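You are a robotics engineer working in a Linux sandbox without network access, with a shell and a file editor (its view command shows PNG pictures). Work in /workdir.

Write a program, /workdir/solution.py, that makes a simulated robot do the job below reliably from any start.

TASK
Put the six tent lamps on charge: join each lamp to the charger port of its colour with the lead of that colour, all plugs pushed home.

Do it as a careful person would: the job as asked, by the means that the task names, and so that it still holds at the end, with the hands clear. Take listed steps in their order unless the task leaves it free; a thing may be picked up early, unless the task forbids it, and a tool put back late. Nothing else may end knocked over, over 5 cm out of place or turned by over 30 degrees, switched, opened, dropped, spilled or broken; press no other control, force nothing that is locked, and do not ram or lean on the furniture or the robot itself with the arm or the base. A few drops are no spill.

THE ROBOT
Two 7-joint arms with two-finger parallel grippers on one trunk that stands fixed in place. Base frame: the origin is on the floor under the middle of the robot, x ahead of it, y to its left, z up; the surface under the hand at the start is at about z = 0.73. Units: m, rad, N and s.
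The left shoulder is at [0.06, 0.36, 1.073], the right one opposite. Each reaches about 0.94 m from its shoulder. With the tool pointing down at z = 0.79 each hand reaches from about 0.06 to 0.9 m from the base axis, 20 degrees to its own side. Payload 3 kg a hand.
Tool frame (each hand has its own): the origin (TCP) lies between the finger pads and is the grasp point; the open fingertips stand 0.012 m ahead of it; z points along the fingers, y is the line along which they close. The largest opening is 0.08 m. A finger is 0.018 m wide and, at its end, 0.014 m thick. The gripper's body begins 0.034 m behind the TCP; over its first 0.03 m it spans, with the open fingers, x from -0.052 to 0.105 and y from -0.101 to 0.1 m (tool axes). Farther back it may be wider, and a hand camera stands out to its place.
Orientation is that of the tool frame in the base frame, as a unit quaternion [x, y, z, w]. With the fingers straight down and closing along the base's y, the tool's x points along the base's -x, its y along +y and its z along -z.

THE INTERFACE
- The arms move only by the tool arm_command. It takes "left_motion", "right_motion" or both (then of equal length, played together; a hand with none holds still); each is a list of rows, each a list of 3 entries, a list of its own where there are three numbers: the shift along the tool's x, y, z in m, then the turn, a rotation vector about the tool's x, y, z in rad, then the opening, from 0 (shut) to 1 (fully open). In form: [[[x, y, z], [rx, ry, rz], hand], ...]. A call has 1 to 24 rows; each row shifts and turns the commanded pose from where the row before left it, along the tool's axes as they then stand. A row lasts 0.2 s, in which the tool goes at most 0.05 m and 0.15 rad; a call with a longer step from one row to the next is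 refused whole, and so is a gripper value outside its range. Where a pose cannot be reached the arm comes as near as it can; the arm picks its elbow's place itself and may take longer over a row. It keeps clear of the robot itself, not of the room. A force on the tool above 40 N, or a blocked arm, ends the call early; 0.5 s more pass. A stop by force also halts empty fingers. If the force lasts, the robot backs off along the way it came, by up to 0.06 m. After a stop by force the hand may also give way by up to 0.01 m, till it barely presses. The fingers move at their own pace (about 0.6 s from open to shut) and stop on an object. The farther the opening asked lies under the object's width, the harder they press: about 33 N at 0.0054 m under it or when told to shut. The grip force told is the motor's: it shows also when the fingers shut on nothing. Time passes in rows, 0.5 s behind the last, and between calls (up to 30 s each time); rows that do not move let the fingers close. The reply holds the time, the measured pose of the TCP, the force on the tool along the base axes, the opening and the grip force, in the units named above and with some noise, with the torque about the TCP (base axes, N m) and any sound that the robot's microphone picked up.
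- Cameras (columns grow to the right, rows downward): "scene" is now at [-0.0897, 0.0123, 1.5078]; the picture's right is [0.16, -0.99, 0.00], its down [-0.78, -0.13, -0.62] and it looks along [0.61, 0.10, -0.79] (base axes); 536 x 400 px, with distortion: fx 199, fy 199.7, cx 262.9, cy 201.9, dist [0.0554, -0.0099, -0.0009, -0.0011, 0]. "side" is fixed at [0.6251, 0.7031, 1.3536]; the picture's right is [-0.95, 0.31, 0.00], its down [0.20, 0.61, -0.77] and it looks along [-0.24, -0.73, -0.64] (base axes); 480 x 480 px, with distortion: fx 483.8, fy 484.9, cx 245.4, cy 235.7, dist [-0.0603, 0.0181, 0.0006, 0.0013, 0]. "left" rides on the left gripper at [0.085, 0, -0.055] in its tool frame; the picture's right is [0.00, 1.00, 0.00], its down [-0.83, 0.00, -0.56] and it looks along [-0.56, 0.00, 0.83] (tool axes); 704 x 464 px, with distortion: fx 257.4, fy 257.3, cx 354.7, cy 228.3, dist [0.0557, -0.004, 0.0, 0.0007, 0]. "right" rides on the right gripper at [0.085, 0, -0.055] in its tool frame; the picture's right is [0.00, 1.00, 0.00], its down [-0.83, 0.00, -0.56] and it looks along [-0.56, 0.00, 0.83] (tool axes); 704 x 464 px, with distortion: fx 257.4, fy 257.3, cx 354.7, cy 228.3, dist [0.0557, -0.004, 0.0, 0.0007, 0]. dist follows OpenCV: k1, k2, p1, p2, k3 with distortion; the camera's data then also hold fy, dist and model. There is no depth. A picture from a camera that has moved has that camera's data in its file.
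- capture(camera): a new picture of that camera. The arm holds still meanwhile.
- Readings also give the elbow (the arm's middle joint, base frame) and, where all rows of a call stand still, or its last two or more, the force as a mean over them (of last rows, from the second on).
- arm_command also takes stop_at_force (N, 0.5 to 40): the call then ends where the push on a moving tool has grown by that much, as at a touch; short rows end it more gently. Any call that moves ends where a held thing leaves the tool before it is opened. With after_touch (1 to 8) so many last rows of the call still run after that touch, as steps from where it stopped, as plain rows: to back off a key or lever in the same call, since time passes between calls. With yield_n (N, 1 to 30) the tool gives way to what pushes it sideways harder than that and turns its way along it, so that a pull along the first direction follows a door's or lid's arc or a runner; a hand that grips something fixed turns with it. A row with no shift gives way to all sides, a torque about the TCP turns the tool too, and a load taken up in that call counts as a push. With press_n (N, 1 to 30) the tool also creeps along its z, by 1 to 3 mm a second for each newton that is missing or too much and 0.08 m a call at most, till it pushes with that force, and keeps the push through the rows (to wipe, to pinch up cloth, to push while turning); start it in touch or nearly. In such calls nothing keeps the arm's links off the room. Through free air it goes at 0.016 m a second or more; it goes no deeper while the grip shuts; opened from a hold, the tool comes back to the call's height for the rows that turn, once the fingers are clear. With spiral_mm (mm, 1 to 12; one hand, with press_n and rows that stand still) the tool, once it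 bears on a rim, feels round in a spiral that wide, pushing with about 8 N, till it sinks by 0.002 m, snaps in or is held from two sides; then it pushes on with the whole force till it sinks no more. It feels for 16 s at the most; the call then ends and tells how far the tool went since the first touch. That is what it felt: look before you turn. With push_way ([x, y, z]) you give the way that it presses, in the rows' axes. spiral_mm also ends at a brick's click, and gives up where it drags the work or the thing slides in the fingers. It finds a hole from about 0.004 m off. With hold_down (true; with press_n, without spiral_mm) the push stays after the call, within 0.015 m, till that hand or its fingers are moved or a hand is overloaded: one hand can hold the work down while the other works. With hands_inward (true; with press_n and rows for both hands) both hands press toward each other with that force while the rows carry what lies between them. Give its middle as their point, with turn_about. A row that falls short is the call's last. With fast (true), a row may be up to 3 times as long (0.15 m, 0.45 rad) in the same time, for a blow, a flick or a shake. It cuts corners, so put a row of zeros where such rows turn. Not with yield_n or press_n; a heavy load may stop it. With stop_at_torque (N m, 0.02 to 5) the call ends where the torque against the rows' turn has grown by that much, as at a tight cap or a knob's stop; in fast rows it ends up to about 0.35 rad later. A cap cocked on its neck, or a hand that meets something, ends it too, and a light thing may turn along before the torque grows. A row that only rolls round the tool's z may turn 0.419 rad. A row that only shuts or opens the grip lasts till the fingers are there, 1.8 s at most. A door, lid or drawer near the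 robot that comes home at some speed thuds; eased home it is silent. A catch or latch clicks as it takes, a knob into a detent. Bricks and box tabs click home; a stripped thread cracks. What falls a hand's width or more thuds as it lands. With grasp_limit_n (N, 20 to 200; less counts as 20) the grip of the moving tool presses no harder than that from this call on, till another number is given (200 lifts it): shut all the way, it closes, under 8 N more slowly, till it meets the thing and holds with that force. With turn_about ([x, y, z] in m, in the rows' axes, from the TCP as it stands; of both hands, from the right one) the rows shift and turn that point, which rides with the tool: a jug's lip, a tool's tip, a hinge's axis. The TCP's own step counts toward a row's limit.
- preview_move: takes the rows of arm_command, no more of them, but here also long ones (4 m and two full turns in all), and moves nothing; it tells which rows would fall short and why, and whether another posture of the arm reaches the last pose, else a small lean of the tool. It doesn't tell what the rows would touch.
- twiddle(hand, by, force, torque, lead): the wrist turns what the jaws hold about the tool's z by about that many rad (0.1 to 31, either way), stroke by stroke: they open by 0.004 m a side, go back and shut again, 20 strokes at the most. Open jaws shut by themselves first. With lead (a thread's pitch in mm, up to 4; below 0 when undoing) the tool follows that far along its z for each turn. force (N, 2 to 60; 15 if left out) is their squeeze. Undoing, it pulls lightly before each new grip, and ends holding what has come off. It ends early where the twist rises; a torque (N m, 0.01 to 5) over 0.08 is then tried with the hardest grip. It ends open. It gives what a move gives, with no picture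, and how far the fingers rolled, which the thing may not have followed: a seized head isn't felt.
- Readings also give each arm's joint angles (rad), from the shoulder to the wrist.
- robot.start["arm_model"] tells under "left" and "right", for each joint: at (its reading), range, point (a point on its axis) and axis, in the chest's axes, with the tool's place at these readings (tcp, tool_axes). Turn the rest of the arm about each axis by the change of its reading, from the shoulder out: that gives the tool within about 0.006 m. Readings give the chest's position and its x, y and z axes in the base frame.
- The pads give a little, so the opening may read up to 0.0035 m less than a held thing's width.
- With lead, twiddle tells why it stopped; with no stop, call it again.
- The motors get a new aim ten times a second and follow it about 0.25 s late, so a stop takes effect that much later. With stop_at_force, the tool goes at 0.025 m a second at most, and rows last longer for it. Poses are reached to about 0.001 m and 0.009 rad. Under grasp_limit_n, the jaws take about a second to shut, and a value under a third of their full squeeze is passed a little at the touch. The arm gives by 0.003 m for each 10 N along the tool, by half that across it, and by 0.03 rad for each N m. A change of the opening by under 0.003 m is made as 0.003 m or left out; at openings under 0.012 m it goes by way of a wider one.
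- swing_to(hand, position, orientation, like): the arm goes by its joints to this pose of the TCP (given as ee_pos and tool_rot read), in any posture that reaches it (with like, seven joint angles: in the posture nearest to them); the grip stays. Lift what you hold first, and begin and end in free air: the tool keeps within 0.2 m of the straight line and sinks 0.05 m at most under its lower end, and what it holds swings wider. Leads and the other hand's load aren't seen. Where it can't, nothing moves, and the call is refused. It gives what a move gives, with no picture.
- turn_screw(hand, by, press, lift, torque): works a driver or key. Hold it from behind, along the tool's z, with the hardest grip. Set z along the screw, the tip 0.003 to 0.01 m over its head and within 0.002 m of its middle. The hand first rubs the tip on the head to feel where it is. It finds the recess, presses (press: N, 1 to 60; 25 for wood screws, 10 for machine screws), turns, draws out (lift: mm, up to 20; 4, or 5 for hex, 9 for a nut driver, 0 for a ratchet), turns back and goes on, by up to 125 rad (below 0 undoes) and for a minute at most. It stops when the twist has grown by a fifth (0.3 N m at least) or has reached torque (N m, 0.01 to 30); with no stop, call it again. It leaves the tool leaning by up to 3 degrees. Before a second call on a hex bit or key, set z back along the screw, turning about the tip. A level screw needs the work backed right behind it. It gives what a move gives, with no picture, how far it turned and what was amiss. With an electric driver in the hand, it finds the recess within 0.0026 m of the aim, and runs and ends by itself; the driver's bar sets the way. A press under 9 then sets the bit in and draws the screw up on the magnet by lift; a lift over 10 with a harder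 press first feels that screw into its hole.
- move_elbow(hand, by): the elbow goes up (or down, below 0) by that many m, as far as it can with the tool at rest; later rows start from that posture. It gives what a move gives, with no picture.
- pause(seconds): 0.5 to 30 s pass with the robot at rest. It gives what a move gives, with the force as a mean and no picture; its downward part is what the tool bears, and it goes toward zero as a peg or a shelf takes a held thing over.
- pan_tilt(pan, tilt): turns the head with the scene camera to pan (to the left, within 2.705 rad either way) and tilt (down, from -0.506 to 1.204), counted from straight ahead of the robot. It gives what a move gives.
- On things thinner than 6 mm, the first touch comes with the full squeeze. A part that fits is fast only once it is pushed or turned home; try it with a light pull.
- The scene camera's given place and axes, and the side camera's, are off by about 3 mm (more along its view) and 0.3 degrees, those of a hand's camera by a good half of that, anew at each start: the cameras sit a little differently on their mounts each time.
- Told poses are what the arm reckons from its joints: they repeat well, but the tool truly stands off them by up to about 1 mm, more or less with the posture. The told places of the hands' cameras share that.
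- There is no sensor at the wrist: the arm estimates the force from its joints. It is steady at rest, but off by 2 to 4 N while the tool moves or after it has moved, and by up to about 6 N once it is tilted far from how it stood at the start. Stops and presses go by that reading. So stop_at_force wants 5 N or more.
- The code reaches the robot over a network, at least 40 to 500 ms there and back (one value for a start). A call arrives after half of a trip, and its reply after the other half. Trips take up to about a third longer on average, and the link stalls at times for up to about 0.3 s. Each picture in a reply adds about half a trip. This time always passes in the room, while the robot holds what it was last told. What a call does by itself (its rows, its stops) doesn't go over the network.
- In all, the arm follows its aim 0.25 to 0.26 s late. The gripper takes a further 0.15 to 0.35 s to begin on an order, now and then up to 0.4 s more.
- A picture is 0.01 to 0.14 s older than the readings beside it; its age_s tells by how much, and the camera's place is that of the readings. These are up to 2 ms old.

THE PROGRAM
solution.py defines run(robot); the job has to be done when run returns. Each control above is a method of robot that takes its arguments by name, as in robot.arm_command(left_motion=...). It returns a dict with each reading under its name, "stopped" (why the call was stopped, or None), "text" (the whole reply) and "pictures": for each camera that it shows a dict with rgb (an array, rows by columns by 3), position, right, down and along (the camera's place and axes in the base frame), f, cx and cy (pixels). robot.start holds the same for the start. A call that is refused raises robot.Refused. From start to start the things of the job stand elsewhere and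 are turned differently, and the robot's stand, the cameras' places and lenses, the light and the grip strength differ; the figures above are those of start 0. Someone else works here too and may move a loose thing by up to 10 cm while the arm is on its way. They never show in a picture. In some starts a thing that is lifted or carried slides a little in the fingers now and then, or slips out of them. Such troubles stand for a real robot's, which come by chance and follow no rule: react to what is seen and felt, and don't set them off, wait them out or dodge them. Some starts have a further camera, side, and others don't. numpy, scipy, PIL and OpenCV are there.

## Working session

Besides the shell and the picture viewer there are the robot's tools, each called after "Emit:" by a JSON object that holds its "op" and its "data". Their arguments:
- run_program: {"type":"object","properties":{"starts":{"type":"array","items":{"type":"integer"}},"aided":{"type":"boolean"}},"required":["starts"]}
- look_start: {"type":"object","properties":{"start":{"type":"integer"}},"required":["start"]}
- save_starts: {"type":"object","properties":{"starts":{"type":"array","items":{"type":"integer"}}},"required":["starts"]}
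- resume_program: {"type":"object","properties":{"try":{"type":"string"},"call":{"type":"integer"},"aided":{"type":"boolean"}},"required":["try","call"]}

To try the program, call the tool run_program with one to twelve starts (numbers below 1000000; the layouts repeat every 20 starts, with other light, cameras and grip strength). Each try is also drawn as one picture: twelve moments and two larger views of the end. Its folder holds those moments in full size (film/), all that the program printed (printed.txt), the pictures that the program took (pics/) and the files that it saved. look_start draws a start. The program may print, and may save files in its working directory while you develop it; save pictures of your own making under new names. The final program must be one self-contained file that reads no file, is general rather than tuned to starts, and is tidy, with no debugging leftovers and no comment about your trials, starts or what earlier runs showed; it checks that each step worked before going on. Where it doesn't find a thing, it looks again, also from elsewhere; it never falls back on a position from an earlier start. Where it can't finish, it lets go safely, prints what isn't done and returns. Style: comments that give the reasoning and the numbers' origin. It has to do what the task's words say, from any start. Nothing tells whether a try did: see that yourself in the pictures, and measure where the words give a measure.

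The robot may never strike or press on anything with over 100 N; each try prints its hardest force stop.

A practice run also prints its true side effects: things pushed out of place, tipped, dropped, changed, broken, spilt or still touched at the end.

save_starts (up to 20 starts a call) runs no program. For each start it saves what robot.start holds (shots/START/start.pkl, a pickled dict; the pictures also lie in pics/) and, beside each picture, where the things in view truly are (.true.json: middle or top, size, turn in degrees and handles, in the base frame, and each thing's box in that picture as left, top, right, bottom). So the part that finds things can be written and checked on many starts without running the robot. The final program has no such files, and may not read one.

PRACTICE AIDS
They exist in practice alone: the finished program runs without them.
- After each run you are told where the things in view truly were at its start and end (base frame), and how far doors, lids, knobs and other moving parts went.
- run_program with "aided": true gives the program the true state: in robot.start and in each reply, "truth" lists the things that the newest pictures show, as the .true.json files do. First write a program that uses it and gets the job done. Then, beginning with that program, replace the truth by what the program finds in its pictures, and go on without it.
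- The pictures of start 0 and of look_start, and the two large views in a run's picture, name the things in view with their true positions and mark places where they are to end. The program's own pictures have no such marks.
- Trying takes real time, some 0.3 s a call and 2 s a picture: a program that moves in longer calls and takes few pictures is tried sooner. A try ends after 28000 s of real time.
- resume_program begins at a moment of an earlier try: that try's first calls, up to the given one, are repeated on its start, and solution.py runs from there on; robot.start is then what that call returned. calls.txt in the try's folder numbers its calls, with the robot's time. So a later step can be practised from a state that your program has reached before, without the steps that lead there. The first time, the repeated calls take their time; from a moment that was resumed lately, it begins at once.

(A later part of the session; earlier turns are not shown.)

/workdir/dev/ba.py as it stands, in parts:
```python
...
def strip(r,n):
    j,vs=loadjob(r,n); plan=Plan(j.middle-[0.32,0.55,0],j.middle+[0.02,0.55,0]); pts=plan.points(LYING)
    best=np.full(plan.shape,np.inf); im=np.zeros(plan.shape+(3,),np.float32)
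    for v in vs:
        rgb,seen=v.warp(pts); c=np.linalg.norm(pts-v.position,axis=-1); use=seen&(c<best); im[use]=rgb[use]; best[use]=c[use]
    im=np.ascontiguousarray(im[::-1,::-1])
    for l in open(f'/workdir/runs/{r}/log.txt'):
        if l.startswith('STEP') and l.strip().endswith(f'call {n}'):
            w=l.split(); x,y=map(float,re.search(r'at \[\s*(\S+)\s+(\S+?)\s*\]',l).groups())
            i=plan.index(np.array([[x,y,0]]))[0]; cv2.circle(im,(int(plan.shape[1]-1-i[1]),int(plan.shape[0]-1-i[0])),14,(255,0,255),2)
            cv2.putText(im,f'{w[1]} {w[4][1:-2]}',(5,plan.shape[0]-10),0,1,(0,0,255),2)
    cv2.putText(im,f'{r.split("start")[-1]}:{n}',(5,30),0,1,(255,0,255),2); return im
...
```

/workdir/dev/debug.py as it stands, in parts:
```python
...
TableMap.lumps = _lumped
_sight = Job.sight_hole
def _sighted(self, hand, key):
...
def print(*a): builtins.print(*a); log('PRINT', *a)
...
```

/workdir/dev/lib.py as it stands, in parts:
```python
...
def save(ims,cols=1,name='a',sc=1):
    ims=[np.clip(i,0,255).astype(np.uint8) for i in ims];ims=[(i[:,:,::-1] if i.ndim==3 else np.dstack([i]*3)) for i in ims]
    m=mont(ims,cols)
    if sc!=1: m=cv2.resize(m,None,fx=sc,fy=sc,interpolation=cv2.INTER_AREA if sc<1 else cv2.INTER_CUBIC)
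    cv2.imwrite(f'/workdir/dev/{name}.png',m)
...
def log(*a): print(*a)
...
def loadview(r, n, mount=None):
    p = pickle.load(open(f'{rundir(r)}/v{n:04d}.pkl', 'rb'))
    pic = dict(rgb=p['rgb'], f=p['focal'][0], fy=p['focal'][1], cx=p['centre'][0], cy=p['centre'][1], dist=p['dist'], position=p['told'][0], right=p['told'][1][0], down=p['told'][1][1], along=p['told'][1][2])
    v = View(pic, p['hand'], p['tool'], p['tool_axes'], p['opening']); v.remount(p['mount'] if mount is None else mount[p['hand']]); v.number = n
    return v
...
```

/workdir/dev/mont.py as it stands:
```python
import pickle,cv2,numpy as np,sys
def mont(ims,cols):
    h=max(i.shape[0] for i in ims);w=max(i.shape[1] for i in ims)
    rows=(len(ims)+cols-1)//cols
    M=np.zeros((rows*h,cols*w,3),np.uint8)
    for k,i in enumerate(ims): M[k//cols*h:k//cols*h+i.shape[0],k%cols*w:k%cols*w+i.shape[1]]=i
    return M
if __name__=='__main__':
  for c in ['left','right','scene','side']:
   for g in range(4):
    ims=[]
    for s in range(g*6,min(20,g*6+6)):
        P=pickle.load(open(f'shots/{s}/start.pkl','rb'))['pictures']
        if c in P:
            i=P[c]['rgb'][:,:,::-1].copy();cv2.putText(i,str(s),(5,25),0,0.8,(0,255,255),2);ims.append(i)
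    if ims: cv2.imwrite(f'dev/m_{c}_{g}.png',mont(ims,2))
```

View /workdir/dev/a.png

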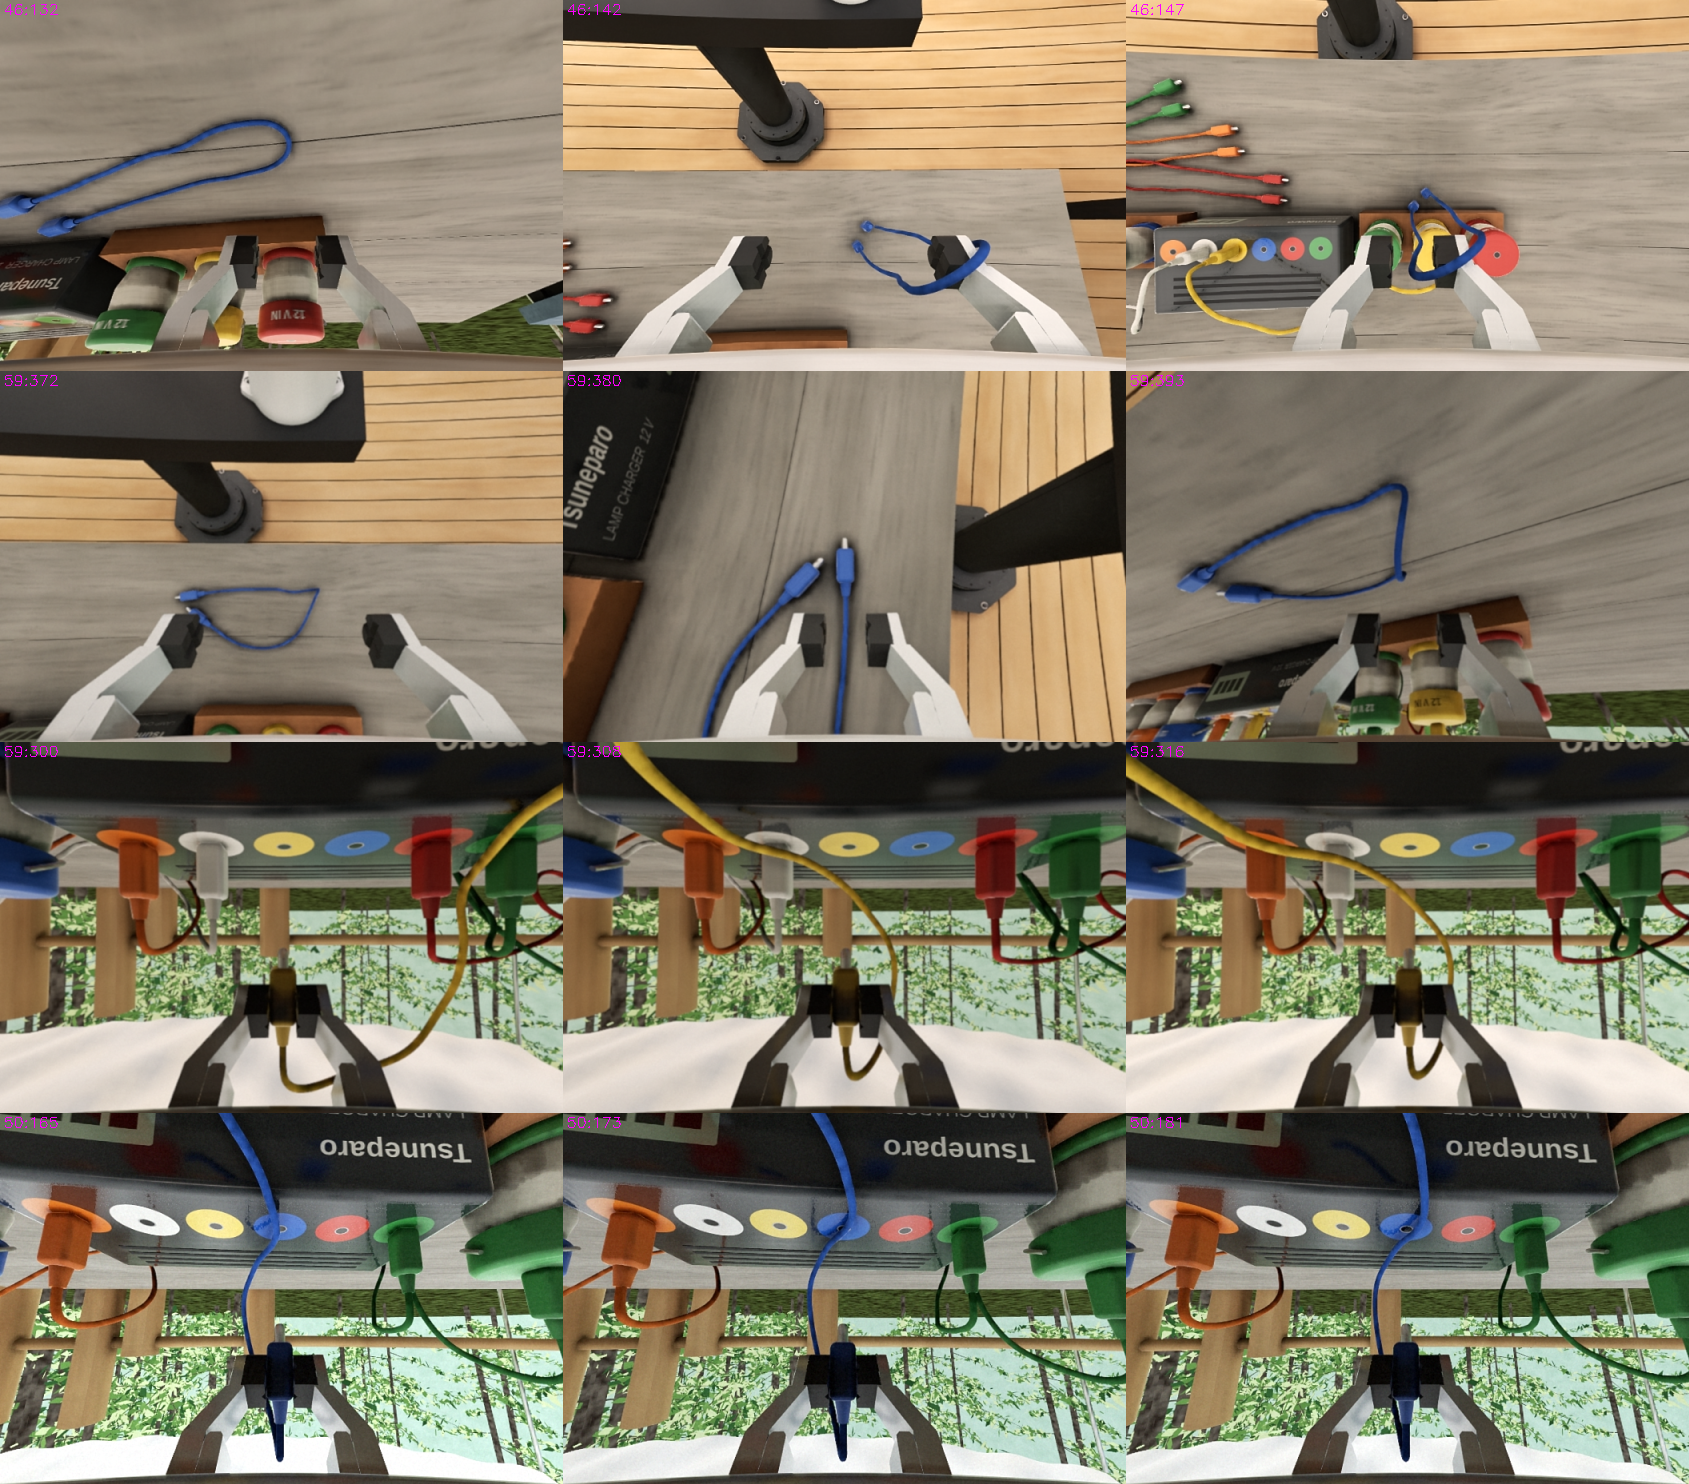

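```bash
cd /workdir/dev; sed -n 46,100p ../src/c_holes.py; cat > t26.py <<'E'
from lib import *
import re
ims=[];tot={'port':0,'lamp':0}
for d in sorted(glob.glob('/workdir/runs/02[0125]_*')):
    r=d.split('/')[-1]; last=None
    for l in open(d+'/log.txt'):
        if l.startswith('   look'): last=int(l.split()[-1])
        if l.startswith('sight_hole'):
            kind,col=re.findall(r"'(\w+)'",l); tot[kind]+=1
            if 'False' in l:
                v=loadview(r,last); im=np.ascontiguousarray(v.rgb[40:340,202:502]); cv2.putText(im,f'{r[:3]}_{r.split("start")[-1]}:{last} {kind[0]} {col}',(3,14),0,0.5,(255,0,255),1); ims.append(im)
print(tot,len(ims)); save(ims,6)
E
python3 t26.py
```

```text
def circle(radius, count=16):
    return radius * np.array([heading(a) for a in np.arange(count) * 2 * np.pi / count])


def find_holes(view):
    """Open holes in sight: a dark dot in an evenly painted disc. Gives {(kind, colour): pixel}."""
    grey, level = table_grey(view), (FACE['port'] + FACE['lamp']) / 2
    reach = np.clip(4 * (view.position[2] - level), 0.01, 0.42)     # a flatter view shows no dot
    plan = Plan(view.position - reach, view.position + reach)
    rgb, seen = view.warp(plan.points(level))
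    bright = cv2.GaussianBlur(rgb.max(-1), (0, 0), 1.0)
    rim = np.zeros((15, 15), np.uint8)
    cv2.circle(rim, (7, 7), 7, 1, 1)
    depth = 1 - bright / np.maximum(cv2.erode(bright, rim), 1)
    peaks = (depth > 0.15) & (depth == cv2.dilate(depth, np.ones((9, 9), np.uint8))) & seen
    found = {}
    for index in np.argwhere(peaks):
        pixel = view.project(np.append(plan.place(index), level))
        for kind, radius in DISC.items():
            centre = view.on_plane(pixel, FACE[kind])
            colours, visible = view.warp(centre + np.array([circle(r) for r in (0.007, 0.72 * radius, 1.25 * radius)]))
            if not visible[0].all() or visible.mean() < 0.75:
                continue
            paint = np.median(colours[0], axis=0)
            alike = np.linalg.norm(colours - paint, axis=-1) < 0.17 * np.linalg.norm(paint)
            inside, outside = alike[:2][visible[:2]].mean(), alike[2][visible[2]].mean()
            layers = paint_layers(paint[None, None], grey)
            colour = max(layers, key=lambda name: layers[name][0, 0])
            # The disc has to end where one of its kind ends. A port has the charger's dark top
            # all round it; a lamp seen at a slant shows its painted side along half of its rim.
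            ends = outside < 0.6 if kind == 'lamp' else outside < 0.4 and ((colours[2] / grey).max(-1) < 1.1).mean() > 0.6
            score = inside - 0.5 * outside
            if inside > 0.85 and ends and layers[colour][0, 0] > 0.5 and score > found.get((kind, colour), (0,))[0]:
                found[kind, colour] = (score, dot_centre(view, centre))
    return {key: view.project(point) for key, (_, point) in found.items()}


def dot_centre(view, point):
    """The middle of the dark dot near this point, to a fraction of a pixel."""
    for _ in range(3):
        points = Plan(point - 0.0055, point + 0.0055, 0.00025).points(point[2])
        bright = view.warp(points)[0].sum(-1)
        inside = np.linalg.norm(points - point, axis=-1) < 0.0052
        weight = np.maximum(0.88 * np.percentile(bright[inside], 80) - bright, 0) * inside + 1e-9
        point = np.tensordot(weight, points, 2) / weight.sum()
    return point


def adjust(sightings):
    """Fit the holes and the errors of both cameras' mounts to sightings (view, key, pixel).

    The mounts are off by about 2 mm and 0.2 degrees. Views with the wrist turned differently
    separate that from the holes' places. Gives the holes and each hand's correction."""
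    keys = sorted({key for _, key, _ in sightings})
    first = {}
{'port': 252, 'lamp': 205} 28
```

View /workdir/dev/a.png

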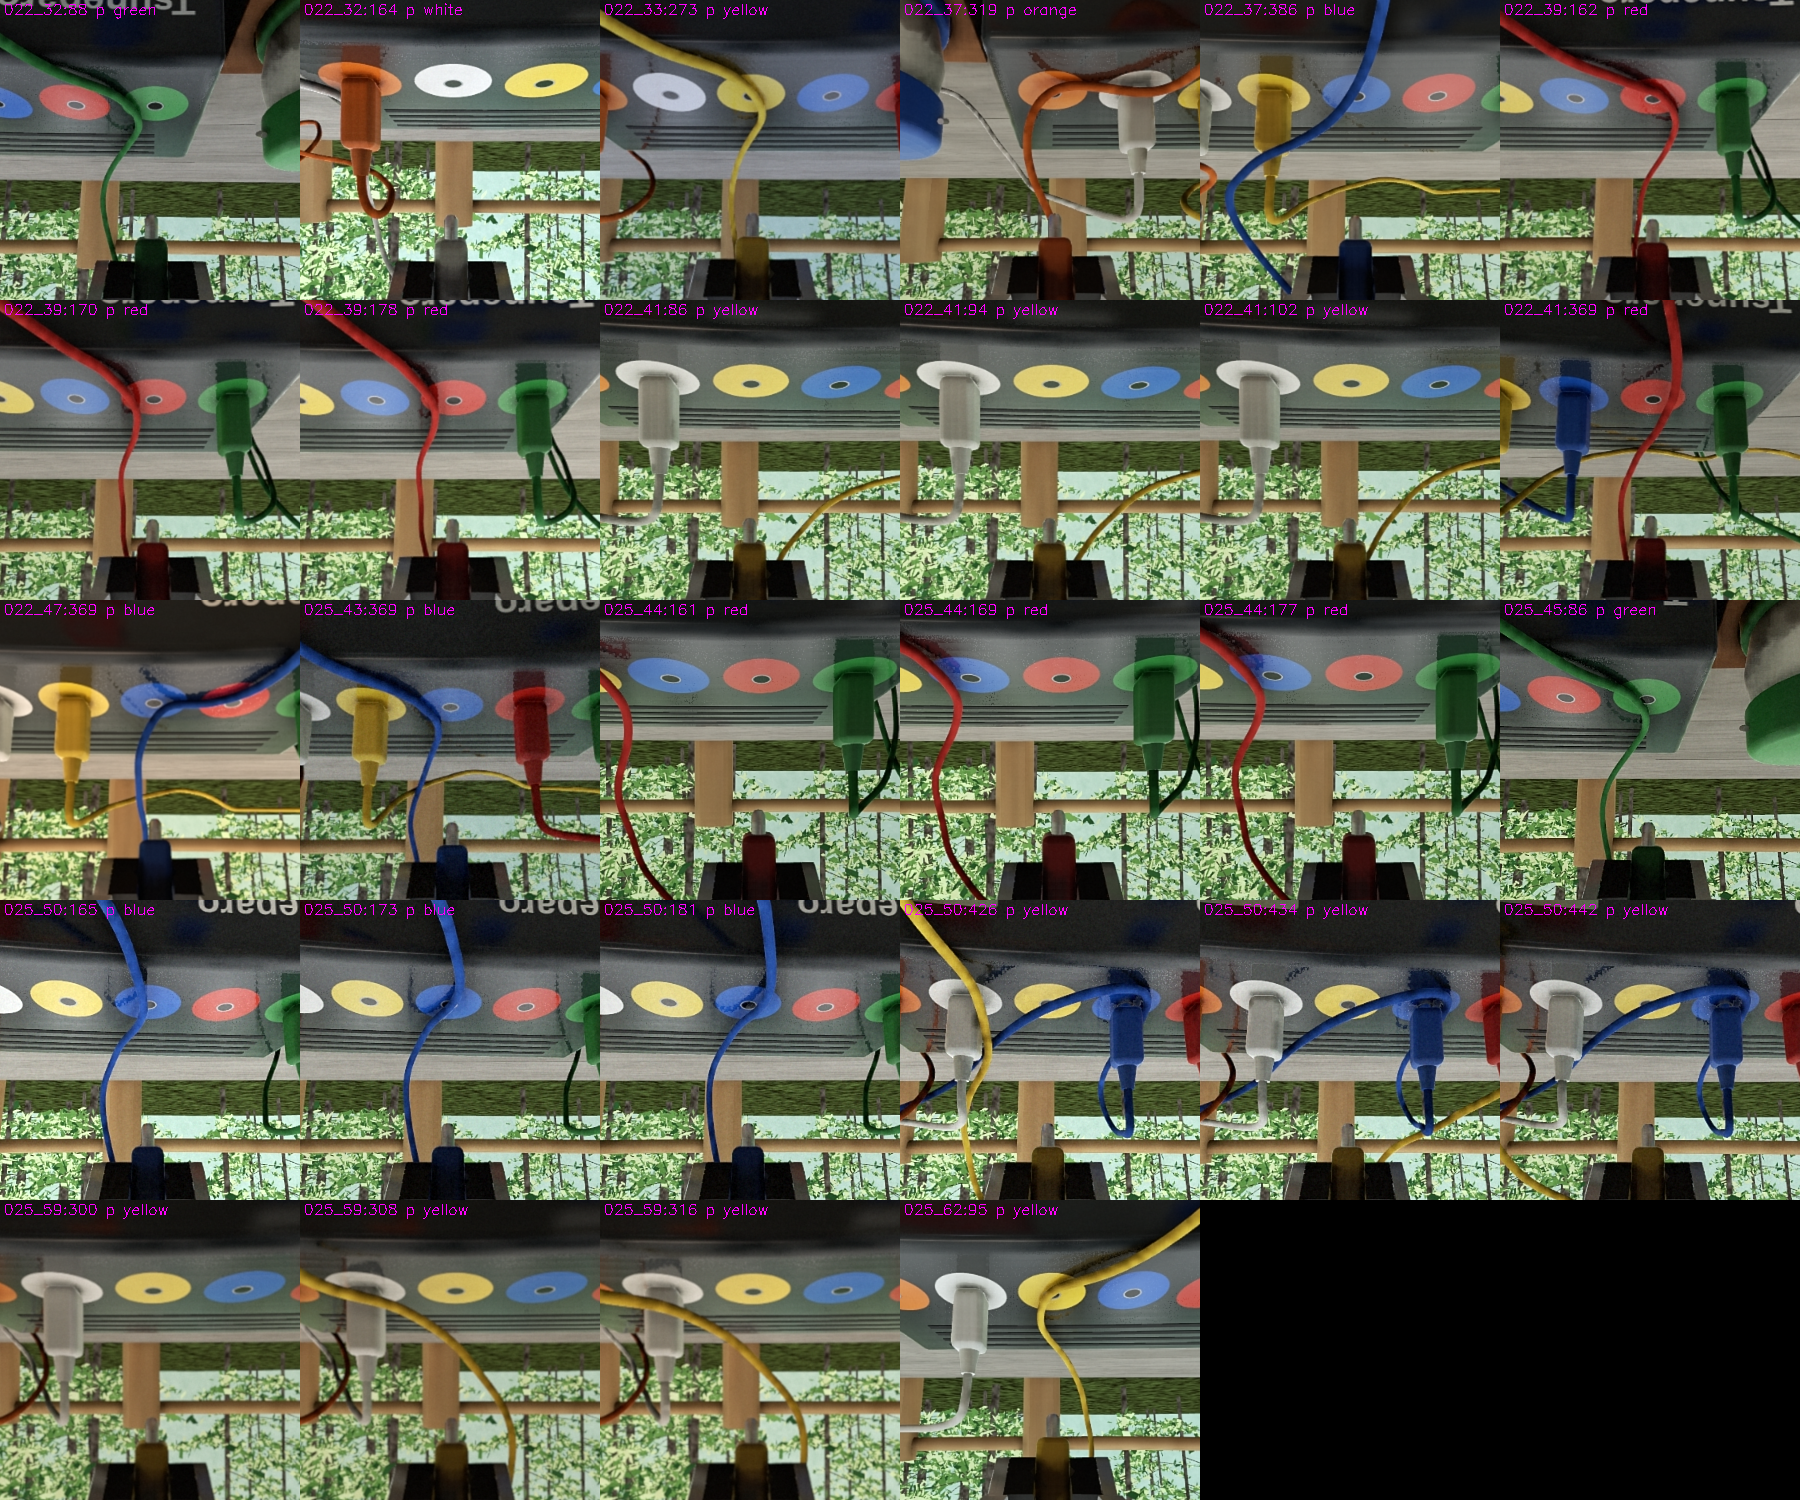

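```bash
cd /workdir && wc -l src/*.py && cat src/a_head.py src/b_view.py src/c_holes.py
```

```text
   51 src/a_head.py
   91 src/b_view.py
  119 src/c_holes.py
  206 src/d_table.py
  181 src/e_rig.py
   55 src/f_grasps.py
  570 src/g_job.py
 1273 total
import functools
import itertools
from types import SimpleNamespace as Record

import cv2
import numpy as np
from scipy import ndimage, optimize, sparse, spatial
from scipy.sparse import csgraph
from scipy.spatial.transform import Rotation

DEG = np.pi / 180
UP = np.array([0.0, 0.0, 1.0])
DOWN = np.diag([-1.0, 1.0, -1.0])       # tool axes with the fingers straight down
TABLE = 0.73


def turned(vector):
    return Rotation.from_rotvec(vector).as_matrix()


def heading(angle):
    return np.array([np.cos(angle), np.sin(angle), 0.0])


def wrapped(angle):
    return (angle + np.pi) % (2 * np.pi) - np.pi


def pose_at(point, yaw=0.0, pitch=0.0, roll=0.0):
    """A pose is x, y, z, yaw, pitch, roll. With all angles zero the fingers point down and
    close along y. Pitch above zero swings the fingertips toward the camera's side. Yaw is not
    wrapped, so a straight blend of two poses never turns the wrist through its stop."""
    return np.array([*point, yaw, pitch, roll], float)


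def axes(pose):
    return Rotation.from_euler('ZXY', pose[[3, 5, 4]]).as_matrix() @ DOWN


def shifted(pose, shift):
    return pose + np.r_[shift, 0.0, 0.0, 0.0]


def blend(first, last, step=0.045, turn=0.14):
    """Poses from first (left out) to last, no farther apart than one row may go."""
    change = last - first
    count = max(np.linalg.norm(change[:3]) / step,
                (np.linalg.norm(change[3:]) + 0.4 * min(abs(change[3]), abs(change[5]))
                 + 0.4 * abs(np.sin(last[5] + first[5])) * min(abs(change[3]), abs(change[4]))) / turn)
    count = max(1, int(np.ceil(count - 1e-9)))
    return [first + change * (i + 1) / count for i in range(count)]


# ---------------------------------------------------------------------------------- pictures

COLOURS = ('red', 'orange', 'yellow', 'green', 'blue', 'white')
CAMERA = np.array([0.085, 0.0, -0.055])      # the hand camera's place in the tool frame


def box_corners(xs, ys, zs):
    return np.array(list(itertools.product(xs, ys, zs)), float)


class Plan:
    """A square grid on a level plane; rows run along x and columns along y."""

    def __init__(self, low, high, cell=0.001):
        self.low, self.cell = np.array(low[:2], float), cell
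        self.shape = tuple(np.ceil((np.array(high[:2]) - self.low) / cell).astype(int) + 1)

    def points(self, z):
        x, y = np.indices(self.shape) * self.cell
        return np.stack([x + self.low[0], y + self.low[1], np.full(self.shape, z)], -1)

    def place(self, index):
        return self.low + np.asarray(index) * self.cell

    def index(self, points):
        return (np.asarray(points)[..., :2] - self.low) / self.cell

    def sample(self, layer, points, order=1, outside=0.0):
        return ndimage.map_coordinates(layer, np.moveaxis(self.index(points), -1, 0),
                                       order=order, cval=outside)


class View:
    """A picture of a hand camera with its geometry."""

    def __init__(self, picture, hand, tool, tool_axes, opening):
        self.hand, self.tool, self.tool_axes, self.opening = hand, tool, tool_axes, opening
        self.rgb = np.asarray(picture['rgb'], np.float32)
        self.focal = np.array([picture['f'], picture.get('fy', picture['f'])])
        self.centre = np.array([picture['cx'], picture['cy']])
        self.dist = np.array(picture.get('dist', np.zeros(5)), float)
        self.told = (np.array(picture['position'], float),
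                     np.array([picture['right'], picture['down'], picture['along']], float))
        self.remount(np.zeros(6))
        self.clear = np.ones(self.rgb.shape[:2], np.uint8)
        self.clear[-36:] = 0                      # the edge of the palm
        for side in (1, -1):
            # A finger with 3 mm to spare: the pad, and the root that widens toward the palm.
            inner = opening / 2 - 0.003
            self.hide(tool + np.r_[
                box_corners((-0.012, 0.012), (side * inner, side * (inner + 0.02)), (0.015,)),
                box_corners((-0.014, 0.016), (side * inner, side * (inner + 0.035)), (-0.04,))
            ] @ tool_axes.T)

    def remount(self, error):
        """Correct the told pose by the mount's error (a shift and a turn in camera axes)."""
        position, rows = self.told
        self.position = position + error[:3] @ rows
        self.rows = turned(error[3:]) @ rows

    def project(self, points):
        local = (np.asarray(points) - self.position) @ self.rows.T
        depth = np.maximum(local[..., 2], 1e-4)
        x, y = np.clip(local[..., 0] / depth, -2.5, 2.5), np.clip(local[..., 1] / depth, -2.5, 2.5)
        k1, k2, p1, p2, k3 = self.dist
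        r2 = x * x + y * y
        held = np.minimum(r2, 3.0)                # the polynomial is valid inside the picture only
        gain = 1 + held * (k1 + held * (k2 + held * k3))
        return np.stack([x * gain + 2 * p1 * x * y + p2 * (r2 + 2 * x * x),
                         y * gain + p1 * (r2 + 2 * y * y) + 2 * p2 * x * y], -1) * self.focal + self.centre

    def on_plane(self, pixel, z):
        matrix = np.array([[self.focal[0], 0, self.centre[0]], [0, self.focal[1], self.centre[1]], [0, 0, 1]])
        flat = cv2.undistortPoints(np.array(pixel, float).reshape(1, 1, 2), matrix, self.dist)
        ray = np.append(flat.ravel(), 1) @ self.rows
        return self.position + ray * (z - self.position[2]) / ray[2]

    def hide(self, corners, mask=None):
        """Blank out the convex body with these corners."""
        ahead = corners[(corners - self.position) @ self.rows[2] > 0.005]
        if len(ahead) >= 3:
            outline = cv2.convexHull(self.project(ahead).round().astype(np.int32))
            cv2.fillConvexPoly(self.clear if mask is None else mask, outline, 0)

    def warp(self, points, mask=None):
        """The colours seen at a 2-D array of points, and which of these points are in sight."""
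        pixels = self.project(points).astype(np.float32)
        return (cv2.remap(self.rgb, pixels, None, cv2.INTER_LINEAR, borderMode=cv2.BORDER_REPLICATE),
                cv2.remap(self.clear if mask is None else mask, pixels, None, cv2.INTER_NEAREST) > 0)


# ----------------------------------------------------------------------------------- colours

# Hue (degrees) and chroma of the five paints, relative to the grey of the table.
PAINT = {'red': (0, 0.85), 'orange': (31, 1.0), 'yellow': (55, 0.88), 'green': (137, 0.6), 'blue': (222, 1.05)}


def ramp(value, low, high):
    return np.clip((value - low) / (high - low), 0.0, 1.0)


def table_grey(view):
    """The table is most of what is pale below the horizon; its colour is the white balance."""
    rows, columns = np.indices(view.clear.shape)[:, ::4, ::4]
    rays = np.dstack([(np.dstack([columns, rows]) - view.centre) / view.focal, np.ones(rows.shape)]) @ view.rows
    pixels = view.rgb[::4, ::4][(view.clear[::4, ::4] > 0) & (rays[..., 2] < -0.25)]
    high, low = pixels.max(1), pixels.min(1)
    pale = pixels[(high - low < 0.33 * high) & (high > 60)]
    return np.median(pale if len(pale) > 200 else pixels, axis=0).astype(np.float32)


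def paint_layers(rgb, grey, light=1.0):
    """How much each pixel (0 to 1) shows each colour; light is the table's local brightness."""
    relative = (rgb / grey).astype(np.float32)
    hue, saturation, value = np.moveaxis(cv2.cvtColor(relative, cv2.COLOR_RGB2HSV), -1, 0)
    away = np.array([np.abs((hue - own + 180) % 360 - 180) for own, _ in PAINT.values()])
    nearest = np.where(away.min(0) < 40, away.argmin(0), -1)
    chroma = saturation * value / light
    layers = {name: (nearest == i) * ramp(chroma / full, 0.17, 0.5) * ramp(saturation, 0.15, 0.25)
              for i, (name, (_, full)) in enumerate(PAINT.items())}
    # White is about 1.5 times as bright as the table, unless the sensor clips before that.
    top = np.minimum(1.5, 252 / (grey.max() * light))
    layers['white'] = (ramp(relative.min(-1) / light, 1 + 0.2 * (top - 1), 1 + 0.7 * (top - 1))
                       * (1 - ramp(saturation, 0.17, 0.25)))
    return {name: layer.astype(np.float32) for name, layer in layers.items()}


# ------------------------------------------------------------------------------------- holes

# Height of the face round a hole, and radius of its painted disc.
FACE = {'port': TABLE + 0.069, 'lamp': TABLE + 0.094}
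DISC = {'port': 0.0145, 'lamp': 0.026}


def circle(radius, count=16):
    return radius * np.array([heading(a) for a in np.arange(count) * 2 * np.pi / count])


def find_holes(view):
    """Open holes in sight: a dark dot in an evenly painted disc. Gives {(kind, colour): pixel}."""
    grey, level = table_grey(view), (FACE['port'] + FACE['lamp']) / 2
    reach = np.clip(4 * (view.position[2] - level), 0.01, 0.42)     # a flatter view shows no dot
    plan = Plan(view.position - reach, view.position + reach)
    rgb, seen = view.warp(plan.points(level))
    bright = cv2.GaussianBlur(rgb.max(-1), (0, 0), 1.0)
    rim = np.zeros((15, 15), np.uint8)
    cv2.circle(rim, (7, 7), 7, 1, 1)
    depth = 1 - bright / np.maximum(cv2.erode(bright, rim), 1)
    peaks = (depth > 0.15) & (depth == cv2.dilate(depth, np.ones((9, 9), np.uint8))) & seen
    found = {}
    for index in np.argwhere(peaks):
        pixel = view.project(np.append(plan.place(index), level))
        for kind, radius in DISC.items():
            centre = view.on_plane(pixel, FACE[kind])
            colours, visible = view.warp(centre + np.array([circle(r) for r in (0.007, 0.72 * radius, 1.25 * radius)]))
            if not visible[0].all() or visible.mean() < 0.75:
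                continue
            paint = np.median(colours[0], axis=0)
            alike = np.linalg.norm(colours - paint, axis=-1) < 0.17 * np.linalg.norm(paint)
            inside, outside = alike[:2][visible[:2]].mean(), alike[2][visible[2]].mean()
            layers = paint_layers(paint[None, None], grey)
            colour = max(layers, key=lambda name: layers[name][0, 0])
            # The disc has to end where one of its kind ends. A port has the charger's dark top
            # all round it; a lamp seen at a slant shows its painted side along half of its rim.
            ends = outside < 0.6 if kind == 'lamp' else outside < 0.4 and ((colours[2] / grey).max(-1) < 1.1).mean() > 0.6
            score = inside - 0.5 * outside
            if inside > 0.85 and ends and layers[colour][0, 0] > 0.5 and score > found.get((kind, colour), (0,))[0]:
                found[kind, colour] = (score, dot_centre(view, centre))
    return {key: view.project(point) for key, (_, point) in found.items()}


def dot_centre(view, point):
    """The middle of the dark dot near this point, to a fraction of a pixel."""
    for _ in range(3):
        points = Plan(point - 0.0055, point + 0.0055, 0.00025).points(point[2])
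        bright = view.warp(points)[0].sum(-1)
        inside = np.linalg.norm(points - point, axis=-1) < 0.0052
        weight = np.maximum(0.88 * np.percentile(bright[inside], 80) - bright, 0) * inside + 1e-9
        point = np.tensordot(weight, points, 2) / weight.sum()
    return point


def adjust(sightings):
    """Fit the holes and the errors of both cameras' mounts to sightings (view, key, pixel).

    The mounts are off by about 2 mm and 0.2 degrees. Views with the wrist turned differently
    separate that from the holes' places. Gives the holes and each hand's correction."""
    keys = sorted({key for _, key, _ in sightings})
    first = {}
    for key in keys:                              # the sighting that most others agree with
        places = np.array([view.on_plane(pixel, FACE[key[0]]) for view, k, pixel in sightings[::-1] if k == key])
        first[key] = places[(spatial.distance.cdist(places, places) < 0.012).sum(1).argmax()]
    sightings = [(view, key, pixel) for view, key, pixel in sightings
                 if np.linalg.norm(view.on_plane(pixel, FACE[key[0]]) - first[key]) < 0.012]
    views = {view for view, _, _ in sightings}
    spread = np.tile([0.0015] * 3 + [0.003] * 3, 2)

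    def unpack(x):
        mounts = dict(zip(('left', 'right'), (x[:12] * spread).reshape(2, 6)))
        for view in views:
            view.remount(mounts[view.hand])
        return {key: first[key] + 0.001 * np.append(x[12 + 2 * i:14 + 2 * i], 0) for i, key in enumerate(keys)}, mounts

    def misfit(x):
        holes, _ = unpack(x)
        return np.concatenate([x[:12]] + [(view.project(holes[key]) - pixel) / 0.5 for view, key, pixel in sightings])

    return unpack(optimize.least_squares(misfit, np.zeros(12 + 2 * len(keys)), loss='soft_l1', f_scale=2.0).x)
```

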